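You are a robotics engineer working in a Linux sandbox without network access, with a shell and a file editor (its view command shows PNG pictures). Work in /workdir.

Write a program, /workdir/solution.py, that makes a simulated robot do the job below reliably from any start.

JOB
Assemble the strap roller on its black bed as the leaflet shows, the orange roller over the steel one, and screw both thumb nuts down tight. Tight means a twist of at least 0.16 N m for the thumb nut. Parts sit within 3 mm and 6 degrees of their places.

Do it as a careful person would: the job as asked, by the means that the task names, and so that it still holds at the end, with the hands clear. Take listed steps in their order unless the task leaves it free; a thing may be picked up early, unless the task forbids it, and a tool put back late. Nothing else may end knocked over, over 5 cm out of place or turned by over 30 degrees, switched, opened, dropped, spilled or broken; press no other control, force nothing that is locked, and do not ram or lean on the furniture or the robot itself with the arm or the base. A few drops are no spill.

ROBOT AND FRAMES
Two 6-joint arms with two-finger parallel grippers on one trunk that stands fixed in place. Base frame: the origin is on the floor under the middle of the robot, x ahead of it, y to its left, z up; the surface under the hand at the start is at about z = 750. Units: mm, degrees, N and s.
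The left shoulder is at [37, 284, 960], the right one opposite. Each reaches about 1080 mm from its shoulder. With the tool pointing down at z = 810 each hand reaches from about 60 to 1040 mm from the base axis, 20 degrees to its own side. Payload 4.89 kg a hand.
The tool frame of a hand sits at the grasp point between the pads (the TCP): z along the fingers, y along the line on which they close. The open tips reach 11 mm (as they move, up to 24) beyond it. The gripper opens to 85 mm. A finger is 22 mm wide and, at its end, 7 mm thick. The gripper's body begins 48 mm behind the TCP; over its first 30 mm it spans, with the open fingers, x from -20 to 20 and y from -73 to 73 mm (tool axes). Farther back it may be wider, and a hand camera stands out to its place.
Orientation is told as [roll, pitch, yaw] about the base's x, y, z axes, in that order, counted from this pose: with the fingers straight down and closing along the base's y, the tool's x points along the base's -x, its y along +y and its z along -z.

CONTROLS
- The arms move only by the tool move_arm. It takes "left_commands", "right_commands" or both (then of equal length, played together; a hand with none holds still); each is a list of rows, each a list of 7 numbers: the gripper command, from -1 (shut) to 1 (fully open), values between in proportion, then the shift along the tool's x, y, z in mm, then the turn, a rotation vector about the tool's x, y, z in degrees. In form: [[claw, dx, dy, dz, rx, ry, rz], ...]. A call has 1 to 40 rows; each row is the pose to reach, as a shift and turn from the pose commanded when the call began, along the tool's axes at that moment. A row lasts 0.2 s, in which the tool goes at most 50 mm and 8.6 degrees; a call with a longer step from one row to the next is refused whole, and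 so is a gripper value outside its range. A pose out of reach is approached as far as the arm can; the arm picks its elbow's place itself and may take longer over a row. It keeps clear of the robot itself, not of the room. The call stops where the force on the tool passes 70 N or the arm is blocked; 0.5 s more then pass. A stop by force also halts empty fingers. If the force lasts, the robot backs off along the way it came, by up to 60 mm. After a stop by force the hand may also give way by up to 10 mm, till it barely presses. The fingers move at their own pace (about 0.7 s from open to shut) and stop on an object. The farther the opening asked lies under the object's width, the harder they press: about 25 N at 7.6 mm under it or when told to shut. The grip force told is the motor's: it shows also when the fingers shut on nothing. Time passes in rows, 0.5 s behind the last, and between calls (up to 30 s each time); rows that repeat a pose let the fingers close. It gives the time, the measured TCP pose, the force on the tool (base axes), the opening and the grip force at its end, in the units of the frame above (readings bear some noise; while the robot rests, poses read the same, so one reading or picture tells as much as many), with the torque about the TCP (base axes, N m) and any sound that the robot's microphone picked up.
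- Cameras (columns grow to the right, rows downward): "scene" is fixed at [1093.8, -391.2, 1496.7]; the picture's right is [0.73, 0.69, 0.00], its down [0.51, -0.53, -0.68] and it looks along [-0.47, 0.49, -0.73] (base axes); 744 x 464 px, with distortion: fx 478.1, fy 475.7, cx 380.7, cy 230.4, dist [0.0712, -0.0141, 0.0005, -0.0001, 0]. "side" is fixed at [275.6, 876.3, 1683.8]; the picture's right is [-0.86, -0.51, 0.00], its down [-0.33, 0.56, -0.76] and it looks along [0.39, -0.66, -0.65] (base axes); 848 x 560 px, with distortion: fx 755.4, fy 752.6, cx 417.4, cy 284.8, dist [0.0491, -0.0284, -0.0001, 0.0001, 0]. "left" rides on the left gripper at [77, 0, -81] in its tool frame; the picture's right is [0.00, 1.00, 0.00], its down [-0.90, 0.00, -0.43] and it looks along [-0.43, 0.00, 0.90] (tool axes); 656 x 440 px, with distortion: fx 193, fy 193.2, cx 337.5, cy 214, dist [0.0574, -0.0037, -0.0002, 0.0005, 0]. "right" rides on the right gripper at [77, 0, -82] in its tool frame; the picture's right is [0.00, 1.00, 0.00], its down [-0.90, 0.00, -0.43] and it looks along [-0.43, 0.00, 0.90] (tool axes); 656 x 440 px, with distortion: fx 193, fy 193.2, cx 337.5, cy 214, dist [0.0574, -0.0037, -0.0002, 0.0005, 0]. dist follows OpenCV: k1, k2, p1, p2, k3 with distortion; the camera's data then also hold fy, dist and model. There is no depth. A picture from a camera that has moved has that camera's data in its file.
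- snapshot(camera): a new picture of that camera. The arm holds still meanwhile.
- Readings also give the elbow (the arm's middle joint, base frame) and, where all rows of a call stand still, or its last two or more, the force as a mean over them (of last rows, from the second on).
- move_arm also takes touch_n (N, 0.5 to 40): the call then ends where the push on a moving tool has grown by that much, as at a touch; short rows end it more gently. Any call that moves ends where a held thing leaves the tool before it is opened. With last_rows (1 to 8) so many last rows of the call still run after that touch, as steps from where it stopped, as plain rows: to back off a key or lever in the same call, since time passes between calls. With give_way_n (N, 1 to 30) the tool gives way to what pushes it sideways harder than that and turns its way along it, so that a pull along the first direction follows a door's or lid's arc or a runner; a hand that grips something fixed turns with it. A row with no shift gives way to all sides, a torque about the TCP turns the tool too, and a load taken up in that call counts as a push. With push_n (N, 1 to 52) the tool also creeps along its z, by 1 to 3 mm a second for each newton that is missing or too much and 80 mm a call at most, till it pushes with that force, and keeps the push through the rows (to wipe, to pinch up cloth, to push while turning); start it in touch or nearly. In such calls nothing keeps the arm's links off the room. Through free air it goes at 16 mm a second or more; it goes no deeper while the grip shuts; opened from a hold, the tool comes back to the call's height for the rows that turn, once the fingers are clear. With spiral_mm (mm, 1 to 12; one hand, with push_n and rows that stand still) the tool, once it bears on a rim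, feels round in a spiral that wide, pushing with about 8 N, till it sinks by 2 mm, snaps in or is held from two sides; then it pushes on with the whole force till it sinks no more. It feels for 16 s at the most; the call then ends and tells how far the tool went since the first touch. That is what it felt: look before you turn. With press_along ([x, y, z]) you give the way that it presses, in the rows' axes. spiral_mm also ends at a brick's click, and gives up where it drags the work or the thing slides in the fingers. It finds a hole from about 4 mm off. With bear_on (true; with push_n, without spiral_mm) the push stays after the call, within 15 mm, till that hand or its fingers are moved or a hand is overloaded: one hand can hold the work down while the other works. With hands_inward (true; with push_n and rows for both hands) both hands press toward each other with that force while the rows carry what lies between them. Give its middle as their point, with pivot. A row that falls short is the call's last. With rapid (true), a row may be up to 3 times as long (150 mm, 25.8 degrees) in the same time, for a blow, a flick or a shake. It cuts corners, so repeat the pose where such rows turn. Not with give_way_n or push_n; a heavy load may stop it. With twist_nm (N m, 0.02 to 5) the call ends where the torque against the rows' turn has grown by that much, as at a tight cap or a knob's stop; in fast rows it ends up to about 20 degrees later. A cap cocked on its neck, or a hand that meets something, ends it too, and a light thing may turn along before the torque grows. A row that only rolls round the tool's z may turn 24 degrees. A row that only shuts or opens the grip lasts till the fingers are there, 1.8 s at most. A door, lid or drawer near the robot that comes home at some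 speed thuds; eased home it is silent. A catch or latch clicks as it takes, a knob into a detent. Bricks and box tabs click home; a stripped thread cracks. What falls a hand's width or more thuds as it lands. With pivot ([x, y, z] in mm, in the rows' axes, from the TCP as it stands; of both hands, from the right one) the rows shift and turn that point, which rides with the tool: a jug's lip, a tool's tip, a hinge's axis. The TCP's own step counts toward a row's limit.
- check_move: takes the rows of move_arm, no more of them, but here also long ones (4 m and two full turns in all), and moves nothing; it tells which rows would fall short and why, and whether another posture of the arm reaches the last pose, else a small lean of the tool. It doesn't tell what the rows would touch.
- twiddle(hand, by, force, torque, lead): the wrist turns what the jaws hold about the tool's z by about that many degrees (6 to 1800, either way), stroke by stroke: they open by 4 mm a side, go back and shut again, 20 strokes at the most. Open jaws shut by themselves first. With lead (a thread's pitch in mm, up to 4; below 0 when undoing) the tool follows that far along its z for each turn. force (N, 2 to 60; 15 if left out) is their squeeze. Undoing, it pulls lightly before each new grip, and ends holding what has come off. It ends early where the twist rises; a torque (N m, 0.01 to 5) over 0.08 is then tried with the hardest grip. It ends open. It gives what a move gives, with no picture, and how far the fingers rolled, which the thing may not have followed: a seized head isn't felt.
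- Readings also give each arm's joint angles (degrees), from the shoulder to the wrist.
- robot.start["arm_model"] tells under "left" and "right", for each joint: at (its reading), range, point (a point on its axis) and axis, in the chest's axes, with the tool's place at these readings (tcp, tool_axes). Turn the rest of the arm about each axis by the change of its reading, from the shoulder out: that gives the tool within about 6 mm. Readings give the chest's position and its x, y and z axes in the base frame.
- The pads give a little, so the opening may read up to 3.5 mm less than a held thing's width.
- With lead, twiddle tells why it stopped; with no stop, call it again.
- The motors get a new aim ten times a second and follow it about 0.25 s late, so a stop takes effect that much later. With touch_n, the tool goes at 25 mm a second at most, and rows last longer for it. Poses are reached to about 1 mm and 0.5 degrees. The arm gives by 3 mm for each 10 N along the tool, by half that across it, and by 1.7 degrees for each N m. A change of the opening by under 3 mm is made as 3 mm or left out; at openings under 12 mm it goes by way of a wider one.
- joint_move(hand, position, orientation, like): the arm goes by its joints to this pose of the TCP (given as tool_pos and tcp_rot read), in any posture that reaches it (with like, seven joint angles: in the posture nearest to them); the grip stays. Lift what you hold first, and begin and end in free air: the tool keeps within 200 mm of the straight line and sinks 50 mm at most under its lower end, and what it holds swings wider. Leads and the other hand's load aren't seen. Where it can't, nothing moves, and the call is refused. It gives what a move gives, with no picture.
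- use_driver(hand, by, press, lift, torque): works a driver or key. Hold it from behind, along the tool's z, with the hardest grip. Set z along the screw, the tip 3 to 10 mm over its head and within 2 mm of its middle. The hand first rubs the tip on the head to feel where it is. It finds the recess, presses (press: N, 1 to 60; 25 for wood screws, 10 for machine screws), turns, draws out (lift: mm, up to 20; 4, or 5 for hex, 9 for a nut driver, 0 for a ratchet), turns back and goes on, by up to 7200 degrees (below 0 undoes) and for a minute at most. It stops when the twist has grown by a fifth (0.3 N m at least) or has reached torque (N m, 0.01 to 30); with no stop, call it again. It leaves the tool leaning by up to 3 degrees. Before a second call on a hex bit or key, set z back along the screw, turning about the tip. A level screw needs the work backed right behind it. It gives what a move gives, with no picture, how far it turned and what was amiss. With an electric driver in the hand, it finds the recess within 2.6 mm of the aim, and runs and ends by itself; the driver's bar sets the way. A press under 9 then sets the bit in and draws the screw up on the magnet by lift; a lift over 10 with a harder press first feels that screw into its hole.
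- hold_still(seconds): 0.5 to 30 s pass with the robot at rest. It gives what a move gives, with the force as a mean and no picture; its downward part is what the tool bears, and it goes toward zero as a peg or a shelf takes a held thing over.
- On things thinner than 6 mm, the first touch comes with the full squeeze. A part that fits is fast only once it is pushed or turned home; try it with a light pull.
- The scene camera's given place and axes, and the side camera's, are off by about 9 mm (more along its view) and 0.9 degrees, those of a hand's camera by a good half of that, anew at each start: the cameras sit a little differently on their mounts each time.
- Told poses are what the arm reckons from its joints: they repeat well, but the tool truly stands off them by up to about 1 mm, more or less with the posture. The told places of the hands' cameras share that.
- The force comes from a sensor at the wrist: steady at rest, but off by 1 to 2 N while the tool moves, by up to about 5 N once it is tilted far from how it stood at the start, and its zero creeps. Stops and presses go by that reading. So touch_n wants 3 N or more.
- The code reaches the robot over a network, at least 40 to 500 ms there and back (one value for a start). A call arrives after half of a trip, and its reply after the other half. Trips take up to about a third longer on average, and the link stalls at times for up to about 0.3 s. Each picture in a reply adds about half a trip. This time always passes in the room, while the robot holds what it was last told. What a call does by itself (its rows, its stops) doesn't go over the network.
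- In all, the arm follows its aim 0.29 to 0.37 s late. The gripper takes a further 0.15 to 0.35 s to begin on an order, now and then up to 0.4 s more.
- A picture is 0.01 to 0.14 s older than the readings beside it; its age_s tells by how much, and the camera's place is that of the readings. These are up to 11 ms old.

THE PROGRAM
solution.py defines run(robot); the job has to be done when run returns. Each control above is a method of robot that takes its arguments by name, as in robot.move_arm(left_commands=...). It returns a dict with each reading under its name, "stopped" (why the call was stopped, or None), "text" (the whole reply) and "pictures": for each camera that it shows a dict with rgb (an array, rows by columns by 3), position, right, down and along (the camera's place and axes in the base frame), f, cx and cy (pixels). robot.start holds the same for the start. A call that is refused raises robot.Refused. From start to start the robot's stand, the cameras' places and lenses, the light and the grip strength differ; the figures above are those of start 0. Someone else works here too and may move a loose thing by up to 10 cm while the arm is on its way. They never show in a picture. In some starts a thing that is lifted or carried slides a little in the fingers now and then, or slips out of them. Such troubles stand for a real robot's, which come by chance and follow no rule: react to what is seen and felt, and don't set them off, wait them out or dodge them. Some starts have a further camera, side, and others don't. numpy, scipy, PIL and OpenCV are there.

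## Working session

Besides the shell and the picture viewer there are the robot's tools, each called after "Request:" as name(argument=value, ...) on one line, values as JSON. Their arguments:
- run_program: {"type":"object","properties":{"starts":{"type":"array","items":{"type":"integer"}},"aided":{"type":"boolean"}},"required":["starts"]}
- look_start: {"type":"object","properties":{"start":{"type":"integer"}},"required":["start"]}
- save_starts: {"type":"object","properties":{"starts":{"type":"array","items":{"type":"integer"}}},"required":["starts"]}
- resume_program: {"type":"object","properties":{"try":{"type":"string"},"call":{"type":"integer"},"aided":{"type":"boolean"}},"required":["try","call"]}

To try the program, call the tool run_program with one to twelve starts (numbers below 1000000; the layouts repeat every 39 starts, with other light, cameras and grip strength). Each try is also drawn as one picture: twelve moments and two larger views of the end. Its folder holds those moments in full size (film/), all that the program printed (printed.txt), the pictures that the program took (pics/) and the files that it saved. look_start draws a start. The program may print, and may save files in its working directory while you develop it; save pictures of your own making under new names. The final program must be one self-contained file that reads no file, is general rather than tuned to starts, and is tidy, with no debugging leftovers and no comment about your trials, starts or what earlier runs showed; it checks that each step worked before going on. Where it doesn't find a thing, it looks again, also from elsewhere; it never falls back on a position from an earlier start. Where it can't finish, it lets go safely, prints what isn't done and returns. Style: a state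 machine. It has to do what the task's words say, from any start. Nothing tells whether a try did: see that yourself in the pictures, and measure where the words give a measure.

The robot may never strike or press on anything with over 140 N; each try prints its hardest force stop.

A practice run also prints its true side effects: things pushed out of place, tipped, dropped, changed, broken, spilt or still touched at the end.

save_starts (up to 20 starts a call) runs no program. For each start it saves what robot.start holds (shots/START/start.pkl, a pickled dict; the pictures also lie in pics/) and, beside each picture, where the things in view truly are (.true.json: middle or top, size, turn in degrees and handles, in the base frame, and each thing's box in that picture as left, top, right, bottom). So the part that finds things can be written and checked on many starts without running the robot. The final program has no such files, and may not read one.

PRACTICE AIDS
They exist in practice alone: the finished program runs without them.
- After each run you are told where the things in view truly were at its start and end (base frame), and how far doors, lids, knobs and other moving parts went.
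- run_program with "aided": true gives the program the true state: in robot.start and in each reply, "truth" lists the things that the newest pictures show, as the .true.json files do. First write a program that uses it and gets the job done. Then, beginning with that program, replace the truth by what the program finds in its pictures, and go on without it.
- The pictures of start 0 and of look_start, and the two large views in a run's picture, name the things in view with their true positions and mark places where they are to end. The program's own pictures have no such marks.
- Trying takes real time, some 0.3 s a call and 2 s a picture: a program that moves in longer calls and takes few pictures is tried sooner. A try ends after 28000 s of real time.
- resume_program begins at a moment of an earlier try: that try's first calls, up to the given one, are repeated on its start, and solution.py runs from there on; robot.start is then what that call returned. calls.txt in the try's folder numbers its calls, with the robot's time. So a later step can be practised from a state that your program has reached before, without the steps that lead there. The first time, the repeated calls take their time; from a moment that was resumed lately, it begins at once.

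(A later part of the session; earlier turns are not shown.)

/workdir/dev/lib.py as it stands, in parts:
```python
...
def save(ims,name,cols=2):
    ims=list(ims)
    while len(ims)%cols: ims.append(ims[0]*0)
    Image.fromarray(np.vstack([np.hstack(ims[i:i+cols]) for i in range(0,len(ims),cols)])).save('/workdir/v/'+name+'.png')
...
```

Request:
run_program(starts=[101,214,327,440,553,666,779,892,1005,1118,1231,1344], aided=false)

```text
start 101: the program ran to its end; ended at 794 s after 345 calls; force stops 0; side effects: none; picture: runs/026_start101/film.png
truly, at the start (base frame, mm): slotted cheek middle [805.0, 255.0, 811.0], turned 90.0 degrees; brass pressure pad middle [723.0, 255.0, 788.0], turned -90.0 degrees; slotted cheek middle [805.0, -27.0, 811.0], turned 0.0 degrees; brass pressure pad middle [723.0, -22.0, 788.0], turned -90.0 degrees; steel roller middle [817.0, -130.0, 793.0], turned -166.0 degrees; rubber roller middle [757.0, -130.0, 793.0], turned -166.0 degrees; bridge bar middle [705.0, -140.0, 788.0], turned -90.0 degrees; strap guide middle [730.0, -275.0, 797.0], turned 0.0 degrees; thumb nut middle [817.0, -225.0, 782.0], turned -90.0 degrees; thumb nut middle [817.0, -285.0, 782.0], turned -90.0 degrees; roller bed middle [760.0, 105.0, 846.0], turned -90.0 degrees; cream project board middle [857.0, -10.0, 774.0], turned -90.0 degrees; narrow cloth offcut middle [865.0, 321.0, 751.0], its own corners [[795.0, 375.0, 751.0], [849.0, 272.0, 752.0], [932.0, 301.0, 750.0], [934.0, 355.0, 762.0]], 100% lying open; leaflet middle [937.0, 30.0, 932.0], turned -90.0 degrees; curl of ravelled yarn middle [903.0, 346.0, 755.0], its own corners [[904.0, 359.0, 753.0], [890.0, 346.0, 751.0], [899.0, 336.0, 755.0], [921.0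, 344.0, 760.0]], 100% lying open
truly, at the end (base frame, mm): slotted cheek middle [772.0, 159.0, 836.0], turned 90.0 degrees; brass pressure pad middle [772.0, 148.0, 876.0], turned -91.0 degrees; slotted cheek middle [771.0, 51.0, 836.0], turned -90.0 degrees; brass pressure pad middle [772.0, 61.0, 876.0], turned -90.0 degrees; steel roller middle [772.0, 105.0, 825.0], turned 180.0 degrees; rubber roller middle [772.0, 104.0, 855.0], turned 171.0 degrees; bridge bar middle [772.0, 104.0, 896.0], turned -90.0 degrees; strap guide middle [730.0, 105.0, 823.0], turned -90.0 degrees; thumb nut middle [772.0, 166.0, 911.0], turned -68.0 degrees; thumb nut middle [772.0, 44.0, 911.0], turned -40.0 degrees
Done.

start 214: the program ran to its end; ended at 878 s after 353 calls; force stops 0; side effects: none; picture: runs/026_start214/film.png
truly, at the start (base frame, mm): slotted cheek middle [855.0, 305.0, 811.0], turned 90.0 degrees; brass pressure pad middle [773.0, 305.0, 788.0], turned -90.0 degrees; slotted cheek middle [855.0, 23.0, 811.0], turned 0.0 degrees; brass pressure pad middle [773.0, 28.0, 788.0], turned -90.0 degrees; steel roller middle [867.0, -80.0, 793.0], turned -166.0 degrees; rubber roller middle [807.0, -80.0, 793.0], turned -166.0 degrees; bridge bar middle [755.0, -90.0, 788.0], turned -90.0 degrees; strap guide middle [780.0, -225.0, 797.0], turned 0.0 degrees; thumb nut middle [867.0, -175.0, 782.0], turned -90.0 degrees; thumb nut middle [867.0, -235.0, 782.0], turned -90.0 degrees; roller bed middle [810.0, 155.0, 846.0], turned -90.0 degrees; cream project board middle [908.0, 40.0, 774.0], turned -90.0 degrees; leaflet middle [987.0, 80.0, 932.0], turned -90.0 degrees
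truly, at the end (base frame, mm): slotted cheek middle [822.0, 209.0, 836.0], turned 90.0 degrees; brass pressure pad middle [823.0, 198.0, 876.0], turned 90.0 degrees; slotted cheek middle [822.0, 101.0, 836.0], turned -90.0 degrees; brass pressure pad middle [822.0, 112.0, 876.0], turned -90.0 degrees; steel roller middle [822.0, 155.0, 825.0], turned 180.0 degrees; rubber roller middle [823.0, 155.0, 855.0], turned 165.0 degrees; bridge bar middle [822.0, 154.0, 896.0], turned -90.0 degrees; strap guide middle [780.0, 155.0, 823.0], turned -91.0 degrees; thumb nut middle [822.0, 216.0, 911.0], turned -67.0 degrees; thumb nut middle [822.0, 94.0, 911.0], turned -68.0 degrees
Done.

start 327: the program ran to its end; ended at 831 s after 363 calls; force stops 0; side effects: none; picture: runs/026_start327/film.png
truly, at the start (base frame, mm): slotted cheek middle [805.0, 255.0, 811.0], turned 90.0 degrees; brass pressure pad middle [723.0, 255.0, 788.0], turned -90.0 degrees; slotted cheek middle [805.0, -27.0, 811.0], turned 0.0 degrees; brass pressure pad middle [723.0, -22.0, 788.0], turned -90.0 degrees; steel roller middle [817.0, -130.0, 793.0], turned -166.0 degrees; rubber roller middle [757.0, -130.0, 793.0], turned -166.0 degrees; bridge bar middle [705.0, -140.0, 788.0], turned -90.0 degrees; strap guide middle [730.0, -275.0, 797.0], turned 0.0 degrees; thumb nut middle [817.0, -225.0, 782.0], turned -90.0 degrees; thumb nut middle [817.0, -285.0, 782.0], turned -90.0 degrees; roller bed middle [760.0, 105.0, 846.0], turned -90.0 degrees; leaflet middle [937.0, 30.0, 932.0], turned -90.0 degrees; cream project board middle [857.0, -10.0, 774.0], turned -90.0 degrees; narrow cloth offcut middle [865.0, 321.0, 751.0], its own corners [[795.0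, 375.0, 751.0], [849.0, 272.0, 752.0], [932.0, 301.0, 750.0], [934.0, 355.0, 762.0]], 100% lying open; curl of ravelled yarn middle [903.0, 346.0, 755.0], its own corners [[904.0, 359.0, 753.0], [890.0, 346.0, 751.0], [899.0, 336.0, 755.0], [921.0, 344.0, 760.0]], 100% lying open; frayed cloth sliver middle [910.0, 368.0, 756.0], its own corners [[897.0, 381.0, 751.0], [916.0, 349.0, 761.0], [918.0, 355.0, 761.0], [906.0, 379.0, 754.0]], 100% lying open
truly, at the end (base frame, mm): slotted cheek middle [772.0, 158.0, 836.0], turned 90.0 degrees; brass pressure pad middle [772.0, 148.0, 876.0], turned -90.0 degrees; slotted cheek middle [772.0, 51.0, 836.0], turned -90.0 degrees; brass pressure pad middle [772.0, 61.0, 876.0], turned -90.0 degrees; steel roller middle [772.0, 104.0, 825.0], turned 180.0 degrees; rubber roller middle [772.0, 104.0, 855.0], turned 163.0 degrees; bridge bar middle [771.0, 105.0, 896.0], turned -90.0 degrees; strap guide middle [730.0, 105.0, 823.0], turned -91.0 degrees; thumb nut middle [772.0, 166.0, 911.0], turned -114.0 degrees; thumb nut middle [772.0, 44.0, 911.0], turned -40.0 degrees
Done.

start 440: the program ran to its end; ended at 873 s after 359 calls; force stops 0; side effects: none; picture: runs/026_start440/film.png
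truly, at the start (base frame, mm): slotted cheek middle [855.0, 305.0, 811.0], turned 90.0 degrees; brass pressure pad middle [773.0, 305.0, 788.0], turned -90.0 degrees; slotted cheek middle [855.0, 23.0, 811.0], turned 0.0 degrees; brass pressure pad middle [773.0, 28.0, 788.0], turned -90.0 degrees; steel roller middle [867.0, -80.0, 793.0], turned -166.0 degrees; rubber roller middle [807.0, -80.0, 793.0], turned -166.0 degrees; bridge bar middle [755.0, -90.0, 788.0], turned -90.0 degrees; strap guide middle [780.0, -225.0, 797.0], turned 0.0 degrees; thumb nut middle [867.0, -175.0, 782.0], turned -90.0 degrees; thumb nut middle [867.0, -235.0, 782.0], turned -90.0 degrees; roller bed middle [810.0, 155.0, 846.0], turned -90.0 degrees; cream project board middle [908.0, 40.0, 774.0], turned -90.0 degrees
truly, at the end (base frame, mm): slotted cheek middle [822.0, 209.0, 836.0], turned 90.0 degrees; brass pressure pad middle [822.0, 198.0, 876.0], turned 89.0 degrees; slotted cheek middle [822.0, 101.0, 836.0], turned -91.0 degrees; brass pressure pad middle [822.0, 112.0, 876.0], turned -91.0 degrees; steel roller middle [822.0, 155.0, 825.0], turned 180.0 degrees; rubber roller middle [822.0, 155.0, 855.0], turned 62.0 degrees; bridge bar middle [821.0, 154.0, 896.0], turned -90.0 degrees; strap guide middle [780.0, 155.0, 823.0], turned -90.0 degrees; thumb nut middle [822.0, 216.0, 911.0], turned -69.0 degrees; thumb nut middle [822.0, 94.0, 911.0], turned -68.0 degrees
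Done.

start 553: the program ran to its end; ended at 905 s after 355 calls; force stops 0; side effects: none; picture: runs/026_start553/film.png
truly, at the start (base frame, mm): slotted cheek middle [805.0, 255.0, 811.0], turned 90.0 degrees; brass pressure pad middle [723.0, 255.0, 788.0], turned -90.0 degrees; slotted cheek middle [805.0, -27.0, 811.0], turned 0.0 degrees; brass pressure pad middle [723.0, -22.0, 788.0], turned -90.0 degrees; steel roller middle [817.0, -130.0, 793.0], turned -166.0 degrees; rubber roller middle [757.0, -130.0, 793.0], turned -166.0 degrees; bridge bar middle [705.0, -140.0, 788.0], turned -90.0 degrees; strap guide middle [730.0, -275.0, 797.0], turned 0.0 degrees; thumb nut middle [817.0, -225.0, 782.0], turned -90.0 degrees; thumb nut middle [817.0, -285.0, 782.0], turned -90.0 degrees; roller bed middle [760.0, 105.0, 846.0], turned -90.0 degrees; slanted cloth offcut middle [939.0, -273.0, 751.0], its own corners [[932.0, -206.0, 753.0], [906.0, -311.0, 753.0], [1006.0, -314.0, 752.0], [972.0, -232.0, 750.0]], 100% lying open
truly, at the end (base frame, mm): slotted cheek middle [772.0, 158.0, 836.0], turned 91.0 degrees; brass pressure pad middle [772.0, 148.0, 876.0], turned 91.0 degrees; slotted cheek middle [771.0, 51.0, 836.0], turned -89.0 degrees; brass pressure pad middle [772.0, 61.0, 876.0], turned -90.0 degrees; steel roller middle [772.0, 104.0, 825.0], turned 158.0 degrees; rubber roller middle [772.0, 104.0, 855.0], turned 160.0 degrees; bridge bar middle [772.0, 105.0, 896.0], turned -90.0 degrees; strap guide middle [730.0, 105.0, 823.0], turned -90.0 degrees; thumb nut middle [772.0, 166.0, 911.0], turned -75.0 degrees; thumb nut middle [772.0, 44.0, 911.0], turned -34.0 degrees
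Done.

start 666: the program ran to its end; ended at 904 s after 362 calls; force stops 0; side effects: none; picture: runs/026_start666/film.png
truly, at the start (base frame, mm): slotted cheek middle [855.0, 305.0, 811.0], turned 90.0 degrees; brass pressure pad middle [773.0, 305.0, 788.0], turned -90.0 degrees; slotted cheek middle [855.0, 23.0, 811.0], turned 0.0 degrees; brass pressure pad middle [773.0, 28.0, 788.0], turned -90.0 degrees; steel roller middle [867.0, -80.0, 793.0], turned -166.0 degrees; rubber roller middle [807.0, -80.0, 793.0], turned -166.0 degrees; bridge bar middle [755.0, -90.0, 788.0], turned -90.0 degrees; strap guide middle [780.0, -225.0, 797.0], turned 0.0 degrees; thumb nut middle [867.0, -175.0, 782.0], turned -90.0 degrees; thumb nut middle [867.0, -235.0, 782.0], turned -90.0 degrees; roller bed middle [810.0, 155.0, 846.0], turned -90.0 degrees; cream project board middle [908.0, 40.0, 774.0], turned -90.0 degrees
truly, at the end (base frame, mm): slotted cheek middle [823.0, 209.0, 836.0], turned 89.0 degrees; brass pressure pad middle [823.0, 198.0, 876.0], turned 89.0 degrees; slotted cheek middle [822.0, 101.0, 836.0], turned -90.0 degrees; brass pressure pad middle [822.0, 112.0, 876.0], turned -90.0 degrees; steel roller middle [822.0, 155.0, 825.0], turned 179.0 degrees; rubber roller middle [822.0, 156.0, 855.0], turned 167.0 degrees; bridge bar middle [822.0, 154.0, 896.0], turned -91.0 degrees; strap guide middle [781.0, 155.0, 823.0], turned -90.0 degrees; thumb nut middle [823.0, 216.0, 911.0], turned -68.0 degrees; thumb nut middle [822.0, 94.0, 911.0], turned -68.0 degrees
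Done.

start 779: the program ran to its end; ended at 880 s after 368 calls; force stops 0; side effects: none; picture: runs/026_start779/film.png
truly, at the start (base frame, mm): slotted cheek middle [805.0, 255.0, 811.0], turned 90.0 degrees; brass pressure pad middle [723.0, 255.0, 788.0], turned -90.0 degrees; slotted cheek middle [805.0, -27.0, 811.0], turned 0.0 degrees; brass pressure pad middle [723.0, -22.0, 788.0], turned -90.0 degrees; steel roller middle [817.0, -130.0, 793.0], turned -166.0 degrees; rubber roller middle [757.0, -130.0, 793.0], turned -166.0 degrees; bridge bar middle [705.0, -140.0, 788.0], turned -90.0 degrees; strap guide middle [730.0, -275.0, 797.0], turned 0.0 degrees; thumb nut middle [817.0, -225.0, 782.0], turned -90.0 degrees; thumb nut middle [817.0, -285.0, 782.0], turned -90.0 degrees; roller bed middle [760.0, 105.0, 846.0], turned -90.0 degrees; cream project board middle [857.0, -10.0, 774.0], turned -90.0 degrees; leaflet middle [937.0, 30.0, 932.0], turned -90.0 degrees; narrow cloth offcut middle [865.0, 321.0, 751.0], its own corners [[795.0, 375.0, 751.0], [849.0, 272.0, 752.0], [932.0, 301.0, 750.0], [934.0, 355.0, 762.0]], 100% lying open
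truly, at the end (base frame, mm): slotted cheek middle [773.0, 159.0, 836.0], turned 89.0 degrees; brass pressure pad middle [773.0, 148.0, 876.0], turned -91.0 degrees; slotted cheek middle [772.0, 52.0, 836.0], turned -90.0 degrees; brass pressure pad middle [772.0, 62.0, 876.0], turned -91.0 degrees; steel roller middle [773.0, 105.0, 825.0], turned 180.0 degrees; rubber roller middle [773.0, 105.0, 855.0], turned 150.0 degrees; bridge bar middle [772.0, 105.0, 896.0], turned -90.0 degrees; strap guide middle [731.0, 106.0, 823.0], turned -90.0 degrees; thumb nut middle [773.0, 166.0, 911.0], turned -68.0 degrees; thumb nut middle [772.0, 44.0, 911.0], turned -84.0 degrees
right thumb nut: the fingers did not close on the part
Done.

start 892: the program ran to its end; ended at 842 s after 373 calls; force stops 0; side effects: none; picture: runs/026_start892/film.png
truly, at the start (base frame, mm): slotted cheek middle [855.0, 205.0, 811.0], turned 90.0 degrees; brass pressure pad middle [773.0, 205.0, 788.0], turned -90.0 degrees; slotted cheek middle [855.0, -77.0, 811.0], turned 0.0 degrees; brass pressure pad middle [773.0, -72.0, 788.0], turned -90.0 degrees; steel roller middle [867.0, -180.0, 793.0], turned -166.0 degrees; rubber roller middle [807.0, -180.0, 793.0], turned -166.0 degrees; bridge bar middle [755.0, -190.0, 788.0], turned -90.0 degrees; strap guide middle [780.0, -325.0, 797.0], turned 0.0 degrees; thumb nut middle [867.0, -275.0, 782.0], turned -90.0 degrees; thumb nut middle [867.0, -335.0, 782.0], turned -90.0 degrees; roller bed middle [810.0, 55.0, 846.0], turned -90.0 degrees; cream project board middle [907.0, -60.0, 774.0], turned -90.0 degrees; slanted cloth offcut middle [989.0, -323.0, 751.0], its own corners [[982.0, -256.0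, 753.0], [956.0, -361.0, 753.0], [1056.0, -364.0, 752.0], [1022.0, -283.0, 750.0]], 100% lying open; leaflet middle [987.0, -20.0, 932.0], turned -90.0 degrees
truly, at the end (base frame, mm): slotted cheek middle [822.0, 108.0, 836.0], turned 91.0 degrees; brass pressure pad middle [823.0, 97.0, 876.0], turned -89.0 degrees; slotted cheek middle [822.0, 1.0, 836.0], turned -90.0 degrees; brass pressure pad middle [822.0, 11.0, 876.0], turned 90.0 degrees; steel roller middle [822.0, 54.0, 825.0], turned 179.0 degrees; rubber roller middle [822.0, 54.0, 855.0], turned 173.0 degrees; bridge bar middle [823.0, 54.0, 896.0], turned -90.0 degrees; strap guide middle [780.0, 55.0, 823.0], turned 89.0 degrees; thumb nut middle [822.0, 116.0, 911.0], turned -45.0 degrees; thumb nut middle [822.0, -6.0, 911.0], turned -36.0 degrees
right pressure pad: the part has left the fingers
Done.

start 1005: the program ran to its end; ended at 803 s after 338 calls; force stops 0; side effects: none; picture: runs/026_start1005/film.png
truly, at the start (base frame, mm): slotted cheek middle [855.0, 205.0, 811.0], turned 90.0 degrees; brass pressure pad middle [773.0, 205.0, 788.0], turned -90.0 degrees; slotted cheek middle [855.0, -77.0, 811.0], turned 0.0 degrees; brass pressure pad middle [773.0, -72.0, 788.0], turned -90.0 degrees; steel roller middle [867.0, -180.0, 793.0], turned -166.0 degrees; rubber roller middle [807.0, -180.0, 793.0], turned -166.0 degrees; bridge bar middle [755.0, -190.0, 788.0], turned -90.0 degrees; strap guide middle [780.0, -325.0, 797.0], turned 0.0 degrees; thumb nut middle [867.0, -275.0, 782.0], turned -90.0 degrees; thumb nut middle [867.0, -335.0, 782.0], turned -90.0 degrees; roller bed middle [810.0, 55.0, 846.0], turned -90.0 degrees
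truly, at the end (base frame, mm): slotted cheek middle [822.0, 109.0, 836.0], turned 90.0 degrees; brass pressure pad middle [822.0, 99.0, 876.0], turned -90.0 degrees; slotted cheek middle [822.0, 1.0, 836.0], turned -90.0 degrees; brass pressure pad middle [822.0, 12.0, 876.0], turned -90.0 degrees; steel roller middle [822.0, 55.0, 825.0], turned 180.0 degrees; rubber roller middle [821.0, 54.0, 855.0], turned 0.0 degrees; bridge bar middle [821.0, 55.0, 896.0], turned -90.0 degrees; strap guide middle [780.0, 56.0, 823.0], turned 89.0 degrees; thumb nut middle [822.0, 116.0, 911.0], turned -45.0 degrees; thumb nut middle [822.0, -6.0, 911.0], turned -37.0 degrees
Done.

start 1118: the program ran to its end; ended at 724 s after 305 calls; force stops 0; side effects: none; picture: runs/026_start1118/film.png
truly, at the start (base frame, mm): slotted cheek middle [805.0, 205.0, 811.0], turned 90.0 degrees; brass pressure pad middle [723.0, 205.0, 788.0], turned -90.0 degrees; slotted cheek middle [805.0, -77.0, 811.0], turned 0.0 degrees; brass pressure pad middle [723.0, -72.0, 788.0], turned -90.0 degrees; steel roller middle [817.0, -180.0, 793.0], turned -166.0 degrees; rubber roller middle [757.0, -180.0, 793.0], turned -166.0 degrees; bridge bar middle [705.0, -190.0, 788.0], turned -90.0 degrees; strap guide middle [730.0, -325.0, 797.0], turned 0.0 degrees; thumb nut middle [817.0, -275.0, 782.0], turned -90.0 degrees; thumb nut middle [817.0, -335.0, 782.0], turned -90.0 degrees; roller bed middle [760.0, 55.0, 846.0], turned -90.0 degrees; cream project board middle [857.0, -60.0, 774.0], turned -90.0 degrees; leaflet middle [937.0, -20.0, 932.0], turned -90.0 degrees
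truly, at the end (base frame, mm): slotted cheek middle [772.0, 110.0, 836.0], turned 90.0 degrees; brass pressure pad middle [772.0, 98.0, 876.0], turned -90.0 degrees; slotted cheek middle [772.0, 2.0, 836.0], turned -90.0 degrees; brass pressure pad middle [772.0, 12.0, 876.0], turned -90.0 degrees; steel roller middle [772.0, 55.0, 825.0], turned 180.0 degrees; rubber roller middle [772.0, 55.0, 855.0], turned 106.0 degrees; bridge bar middle [772.0, 56.0, 896.0], turned -91.0 degrees; strap guide middle [731.0, 56.0, 823.0], turned 90.0 degrees; thumb nut middle [773.0, 116.0, 911.0], turned -71.0 degrees; thumb nut middle [772.0, -6.0, 911.0], turned -47.0 degrees
Done.

start 1231: the program ran to its end; ended at 778 s after 339 calls; force stops 0; side effects: none; picture: runs/026_start1231/film.png
truly, at the start (base frame, mm): slotted cheek middle [855.0, 205.0, 811.0], turned 90.0 degrees; brass pressure pad middle [773.0, 205.0, 788.0], turned -90.0 degrees; slotted cheek middle [855.0, -77.0, 811.0], turned 0.0 degrees; brass pressure pad middle [773.0, -72.0, 788.0], turned -90.0 degrees; steel roller middle [867.0, -180.0, 793.0], turned -166.0 degrees; rubber roller middle [807.0, -180.0, 793.0], turned -166.0 degrees; bridge bar middle [755.0, -190.0, 788.0], turned -90.0 degrees; strap guide middle [780.0, -325.0, 797.0], turned 0.0 degrees; thumb nut middle [867.0, -275.0, 782.0], turned -90.0 degrees; thumb nut middle [867.0, -335.0, 782.0], turned -90.0 degrees; roller bed middle [810.0, 55.0, 846.0], turned -90.0 degrees; narrow cloth offcut middle [915.0, 271.0, 751.0], its own corners [[845.0, 325.0, 751.0], [899.0, 222.0, 752.0], [982.0, 251.0, 750.0], [984.0, 305.0, 762.0]], 100% lying open; cream project board middle [907.0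, -60.0, 774.0], turned -90.0 degrees; leaflet middle [987.0, -20.0, 932.0], turned -90.0 degrees
truly, at the end (base frame, mm): slotted cheek middle [822.0, 109.0, 836.0], turned 92.0 degrees; brass pressure pad middle [823.0, 98.0, 876.0], turned -89.0 degrees; slotted cheek middle [822.0, 1.0, 836.0], turned -90.0 degrees; brass pressure pad middle [822.0, 11.0, 876.0], turned -90.0 degrees; steel roller middle [822.0, 54.0, 825.0], turned 179.0 degrees; rubber roller middle [823.0, 55.0, 855.0], turned 159.0 degrees; bridge bar middle [823.0, 55.0, 896.0], turned -90.0 degrees; strap guide middle [780.0, 55.0, 823.0], turned 89.0 degrees; thumb nut middle [822.0, 116.0, 911.0], turned -67.0 degrees; thumb nut middle [822.0, -6.0, 911.0], turned -38.0 degrees
Done.

start 1344: the program ran to its end; ended at 774 s after 306 calls; force stops 0; side effects: none; picture: runs/026_start1344/film.png
truly, at the start (base frame, mm): slotted cheek middle [805.0, 205.0, 811.0], turned 90.0 degrees; brass pressure pad middle [723.0, 205.0, 788.0], turned -90.0 degrees; slotted cheek middle [805.0, -77.0, 811.0], turned 0.0 degrees; brass pressure pad middle [723.0, -72.0, 788.0], turned -90.0 degrees; steel roller middle [817.0, -180.0, 793.0], turned -166.0 degrees; rubber roller middle [757.0, -180.0, 793.0], turned -166.0 degrees; bridge bar middle [705.0, -190.0, 788.0], turned -90.0 degrees; strap guide middle [730.0, -325.0, 797.0], turned 0.0 degrees; thumb nut middle [817.0, -275.0, 782.0], turned -90.0 degrees; thumb nut middle [817.0, -335.0, 782.0], turned -90.0 degrees; roller bed middle [760.0, 55.0, 846.0], turned -90.0 degrees; cream project board middle [857.0, -60.0, 774.0], turned -90.0 degrees; slanted cloth offcut middle [939.0, -323.0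, 751.0], its own corners [[932.0, -256.0, 753.0], [906.0, -361.0, 753.0], [1006.0, -364.0, 752.0], [972.0, -282.0, 750.0]], 100% lying open
truly, at the end (base frame, mm): slotted cheek middle [771.0, 109.0, 836.0], turned 90.0 degrees; brass pressure pad middle [771.0, 97.0, 876.0], turned -90.0 degrees; slotted cheek middle [771.0, 1.0, 836.0], turned -90.0 degrees; brass pressure pad middle [772.0, 12.0, 876.0], turned -90.0 degrees; steel roller middle [771.0, 55.0, 825.0], turned 180.0 degrees; rubber roller middle [772.0, 55.0, 855.0], turned 170.0 degrees; bridge bar middle [772.0, 55.0, 896.0], turned -90.0 degrees; strap guide middle [730.0, 55.0, 823.0], turned 90.0 degrees; thumb nut middle [772.0, 116.0, 911.0], turned -80.0 degrees; thumb nut middle [771.0, -6.0, 911.0], turned -37.0 degrees
Done.
```

```bash
cd /workdir && for d in runs/026_*; do echo "$d: $(tr '\n' '|' < $d/printed.txt)"; done; cmp solution.py final_v1.py && echo same; ls runs/026_start892; for d in runs/026_*; do echo $d $(grep -c twiddle $d/calls.txt); done; grep twiddle runs/026_start892/calls.txt | cut -c1-300
```

```text
runs/026_start1005: Done.|
runs/026_start101: Done.|
runs/026_start1118: Done.|
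runs/026_start1231: Done.|
runs/026_start1344: Done.|
runs/026_start214: Done.|
runs/026_start327: Done.|
runs/026_start440: Done.|
runs/026_start553: Done.|
runs/026_start666: Done.|
runs/026_start779: right thumb nut: the fingers did not close on the part|Done.|
runs/026_start892: right pressure pad: the part has left the fingers|Done.|
same
calls.txt
film
film.png
pics
printed.txt
solution.py
runs/026_start1005 3
runs/026_start101 3
runs/026_start1118 3
runs/026_start1231 3
runs/026_start1344 3
runs/026_start214 3
runs/026_start327 3
runs/026_start440 3
runs/026_start553 3
runs/026_start666 3
runs/026_start779 3
runs/026_start892 3
287 630.3 s twiddle
333 761.6 s twiddle
349 797.4 s twiddle
```

View /workdir/runs/026_start892/film.png

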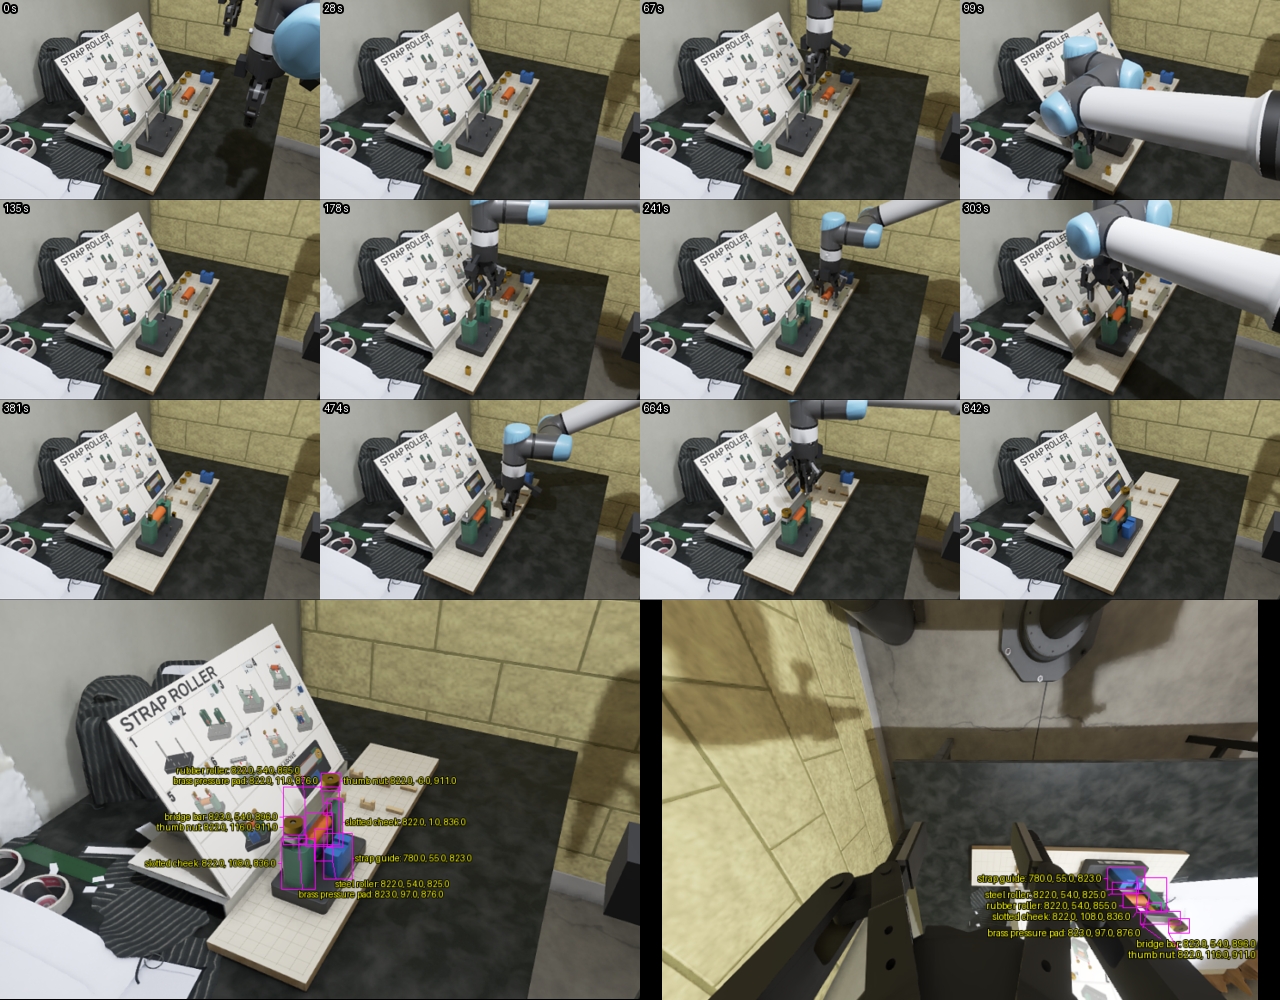

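View /workdir/runs/026_start779/film.png

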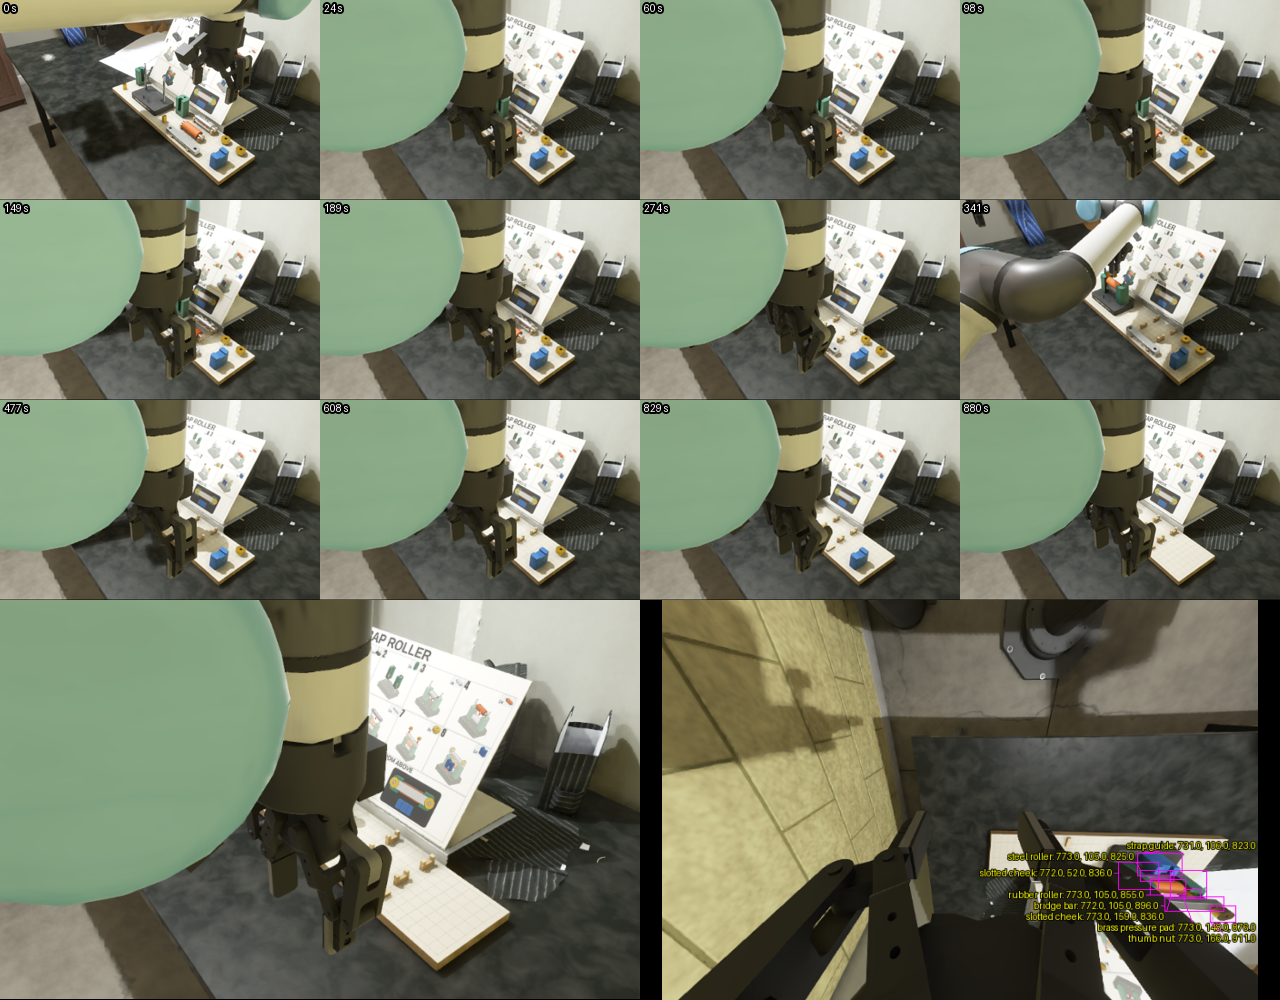

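```bash
cd /workdir && ls runs/026_start779/pics | grep png | tr '\n' ' '; echo; sed -n '255,310p' runs/026_start779/calls.txt | tr '\n' ';'; echo; ls runs/026_start892/pics | grep png | tr '\n' ' '; echo;  sed -n '160,215p' runs/026_start892/calls.txt | tr '\n' ';'
```

```text
000_left.png 000_right.png 000_scene.png 000_side.png 005_left.png 008_left.png 012_left.png 016_left.png 020_left.png 026_right.png 030_right.png 034_right.png 038_right.png 043_left.png 046_left.png 052_right.png 055_right.png 059_right.png 065_left.png 074_left.png 084_left.png 088_left.png 097_left.png 107_left.png 112_right.png 125_right.png 134_right.png 139_left.png 147_left.png 156_left.png 159_left.png 167_left.png 175_left.png 180_right.png 188_right.png 196_right.png 201_left.png 204_left.png 207_left.png 211_left.png 218_left.png 226_left.png 230_right.png 238_right.png 248_right.png 251_right.png 254_right.png 259_left.png 266_left.png 269_left.png 309_left.png 313_right.png 321_right.png 325_right.png 328_right.png 331_right.png 338_right.png 377_right.png 381_left.png 394_left.png 398_right.png 405_right.png 408_right.png 417_right.png 
255 559.5 s move_arm;256 562.9 s move_arm;257 564.5 s move_arm;258 565.9 s move_arm;259 567.5 s move_arm;260 569.5 s move_arm;261 608.1 s twiddle;262 609.7 s move_arm;263 611.7 s move_arm;264 612.9 s hold_still;265 613.1 s snapshot;266 616.6 s move_arm;267 620.2 s move_arm;268 621.4 s hold_still;269 621.6 s snapshot;270 622.7 s move_arm;271 626.4 s move_arm;272 628.2 s move_arm;273 630.0 s move_arm;274 632.0 s move_arm;275 637.2 s move_arm;276 638.4 s hold_still;277 638.5 s snapshot;278 642.8 s move_arm;279 644.0 s hold_still;280 644.3 s snapshot;281 648.6 s move_arm;282 649.8 s hold_still;283 650.0 s snapshot;284 658.5 s move_arm;285 659.7 s hold_still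;286 659.9 s snapshot;287 661.0 s move_arm;288 664.6 s move_arm;289 666.4 s move_arm;290 668.2 s move_arm;291 673.4 s move_arm;292 674.6 s hold_still;293 674.8 s snapshot;294 677.1 s move_arm;295 678.1 s move_arm;296 679.3 s move_arm;297 681.7 s move_arm;298 683.9 s move_arm;299 685.9 s move_arm;300 689.3 s move_arm;301 690.9 s move_arm;302 694.3 s move_arm;303 695.9 s move_arm;304 699.3 s move_arm;305 700.9 s move_arm;306 704.4 s move_arm;307 706.0 s move_arm;308 709.4 s move_arm;309 711.2 s move_arm;310 715.0 s move_arm;
000_left.png 000_right.png 000_scene.png 000_side.png 005_left.png 008_left.png 012_left.png 016_left.png 019_left.png 024_right.png 028_right.png 032_right.png 035_right.png 040_left.png 044_left.png 049_right.png 052_right.png 056_right.png 061_left.png 071_left.png 081_left.png 086_right.png 095_right.png 106_right.png 110_right.png 122_right.png 132_right.png 135_right.png 143_right.png 152_right.png 157_left.png 165_left.png 173_left.png 177_left.png 180_left.png 183_left.png 187_left.png 199_right.png 202_right.png 205_right.png 209_right.png 212_right.png 215_right.png 220_left.png 229_left.png 236_left.png 239_left.png 247_left.png 255_left.png 259_right.png 266_right.png 276_right.png 279_right.png 282_right.png 287_left.png 294_left.png 333_left.png 337_right.png 344_right.png 382_right.png 386_left.png 398_left.png 403_right.png 410_right.png 418_right.png 
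160 329.0 s move_arm;161 331.5 s move_arm;162 332.9 s move_arm;163 334.8 s move_arm;164 338.6 s move_arm;165 342.3 s move_arm;166 343.3 s hold_still;167 343.4 s snapshot;168 346.6 s move_arm;169 347.7 s hold_still;170 347.7 s snapshot;171 351.0 s move_arm;172 352.0 s hold_still;173 352.1 s snapshot;174 357.7 s move_arm;175 358.8 s hold_still;176 358.8 s snapshot;177 362.9 s move_arm;178 363.9 s hold_still;179 364.0 s snapshot;180 369.2 s move_arm;181 370.3 s hold_still;182 370.3 s snapshot;183 381.3 s move_arm;184 386.2 s move_arm;185 387.2 s hold_still;186 387.3 s snapshot;187 388.2 s move_arm;188 391.6 s move_arm;189 393.2 s move_arm;190 394.8 s move_arm;191 403.6 s move_arm;192 405.0 s move_arm;193 406.0 s hold_still;194 406.1 s snapshot;195 408.1 s move_arm;196 409.0 s move_arm;197 411.9 s move_arm;198 413.4 s move_arm;199 415.2 s move_arm;200 416.3 s hold_still;201 416.3 s snapshot;202 423.5 s move_arm;203 424.5 s hold_still;204 424.6 s snapshot;205 425.5 s move_arm;206 428.9 s move_arm;207 430.3 s move_arm;208 432.0 s move_arm;209 437.1 s move_arm;210 438.1 s hold_still;211 438.2 s snapshot;212 440.5 s move_arm;213 441.3 s move_arm;214 446.0 s move_arm;215 447.5 s move_arm;
```

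```bash
cd /workdir && python3 - <<'E'
from PIL import Image, ImageDraw
def sheet(d,names,out):
    ims=[Image.open(f'runs/{d}/pics/{n}.png').convert('RGB') for n in names]
    w,h=ims[0].size
    S=Image.new('RGB',(w*2,h*((len(ims)+1)//2)))
    for k,(i,n) in enumerate(zip(ims,names)):
        ImageDraw.Draw(i).text((5,5),n,fill=(255,255,0)); S.paste(i,((k%2)*w,(k//2)*h))
    S.save(out)
sheet('026_start779',['254_right','321_right','325_right','331_right'],'/tmp/a779.png')
sheet('026_start892',['187_left','199_right','205_right','212_right'],'/tmp/a892.png')
E
```

```text
(no output)
```

View /tmp/a779.png

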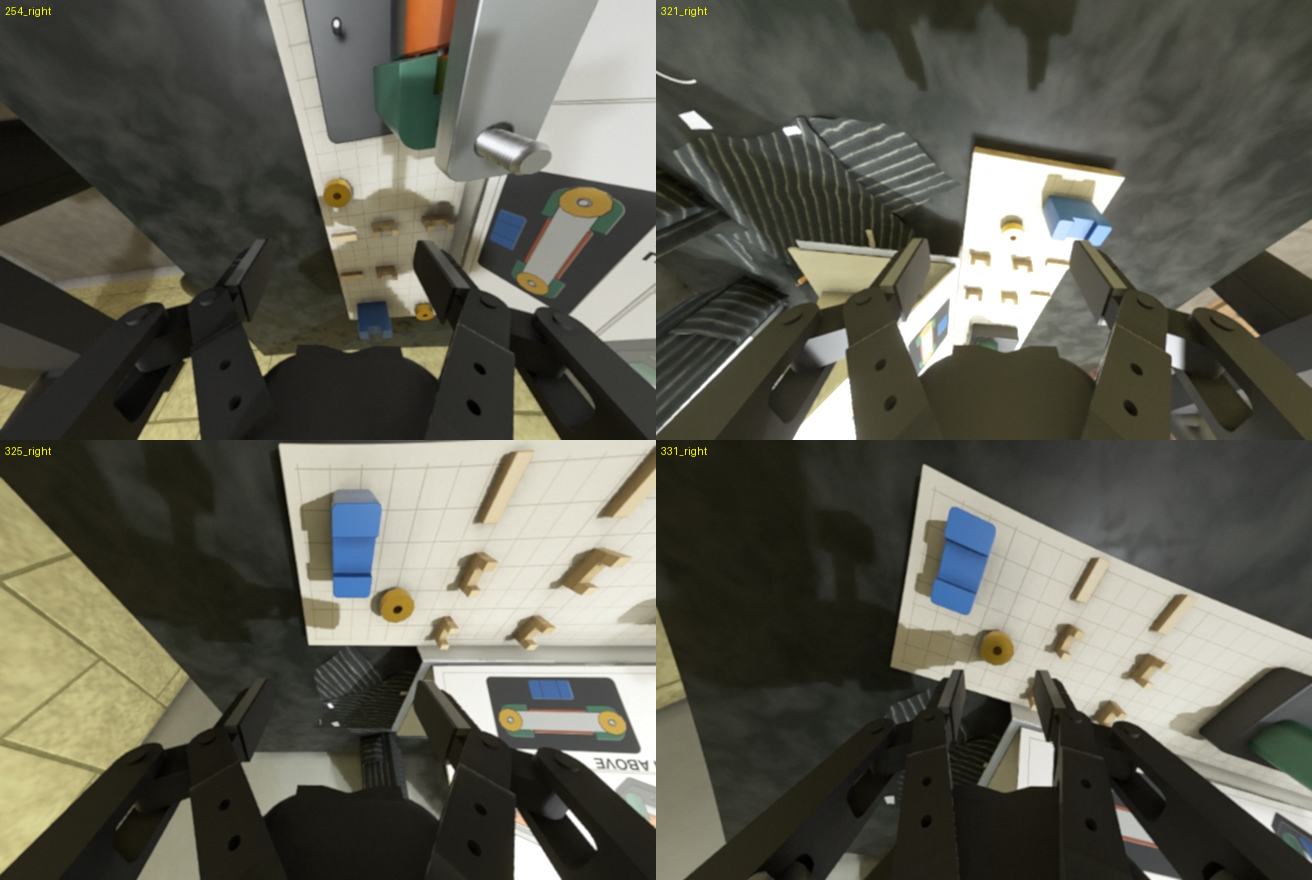

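View /tmp/a892.png

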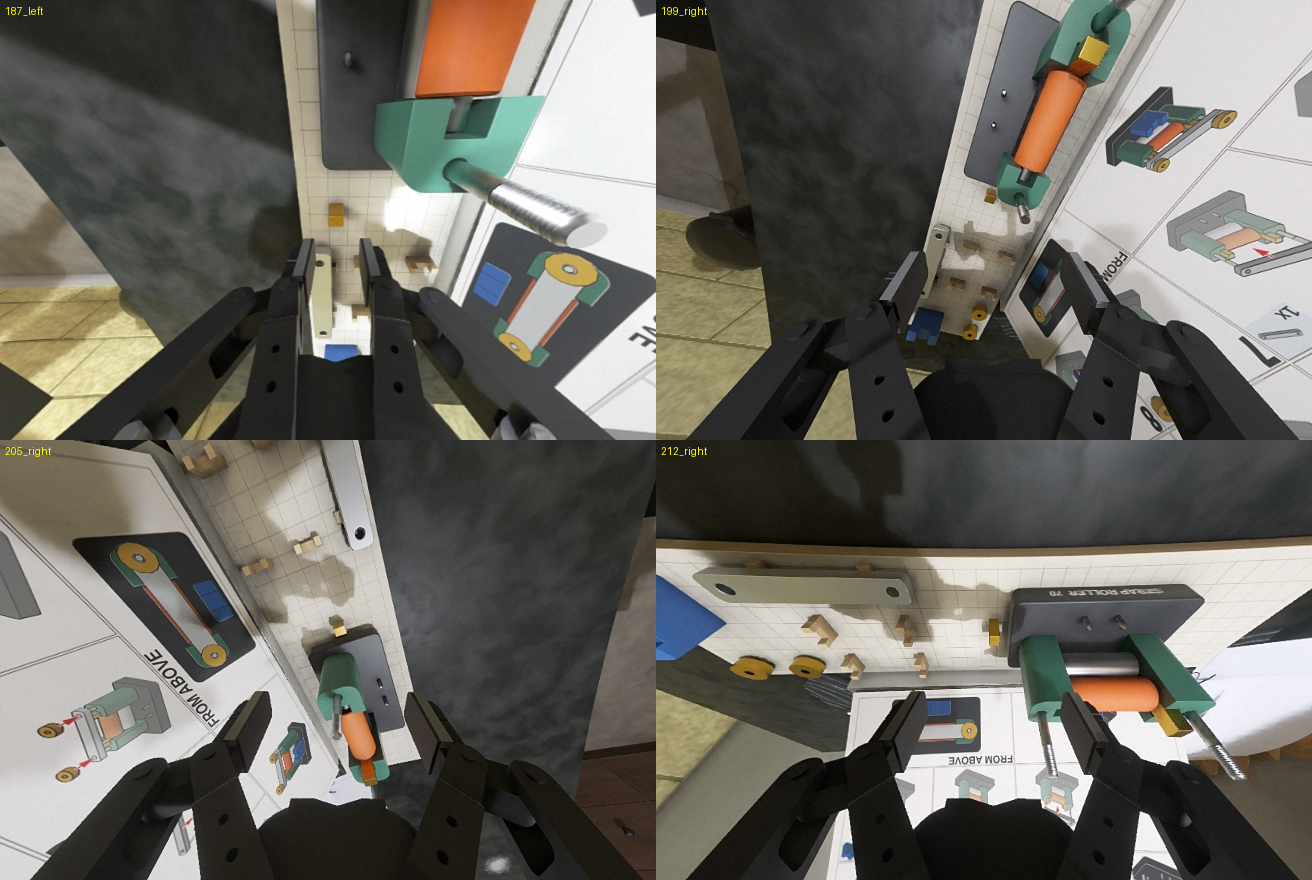

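```bash
cd /workdir && python3 - <<'E'
from PIL import Image, ImageDraw
def sheet(d,names,out):
    ims=[Image.open(f'runs/{d}/pics/{n}.png').convert('RGB') for n in names]
    w,h=ims[0].size
    S=Image.new('RGB',(w*2,h*((len(ims)+1)//2)))
    for k,(i,n) in enumerate(zip(ims,names)):
        ImageDraw.Draw(i).text((5,5),n,fill=(255,255,0)); S.paste(i,((k%2)*w,(k//2)*h))
    S.save(out)
sheet('026_start779',['313_right','331_right'],'/tmp/a779.png')
E
python3 - <<'E'
import json
for n in ('313_right','331_right'):
    print(n,{k:v for k,v in json.load(open(f'/workdir/runs/026_start779/pics/{n}.json')).items() if k in('position','along')})
E
```

```text
313_right {'position': [743.3, -266.6, 940.8], 'along': [0.4145, -0.0997, -0.9046]}
331_right {'position': [714.4, -259.1, 941.9], 'along': [0.3912, 0.1678, -0.9049]}
```

View /tmp/a779.png

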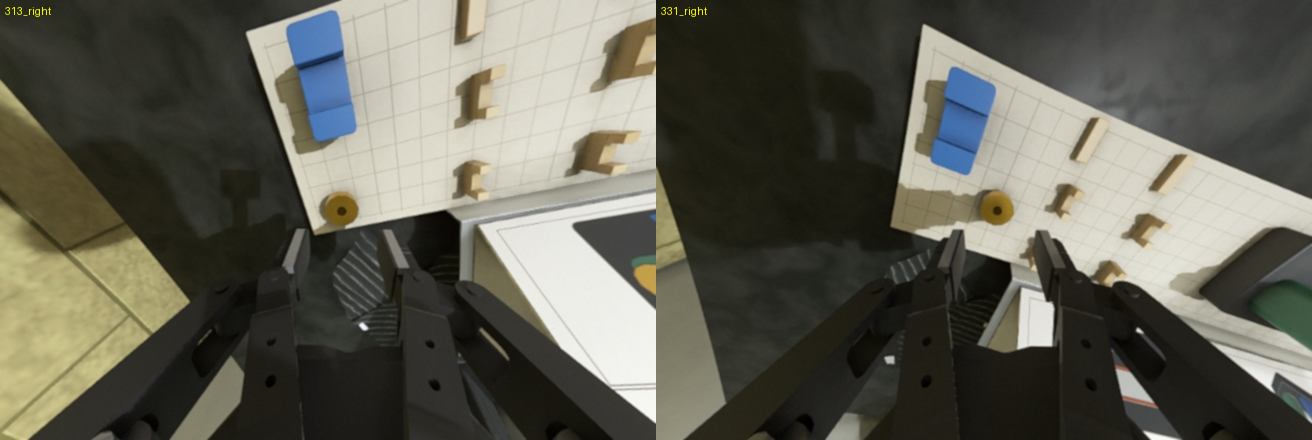

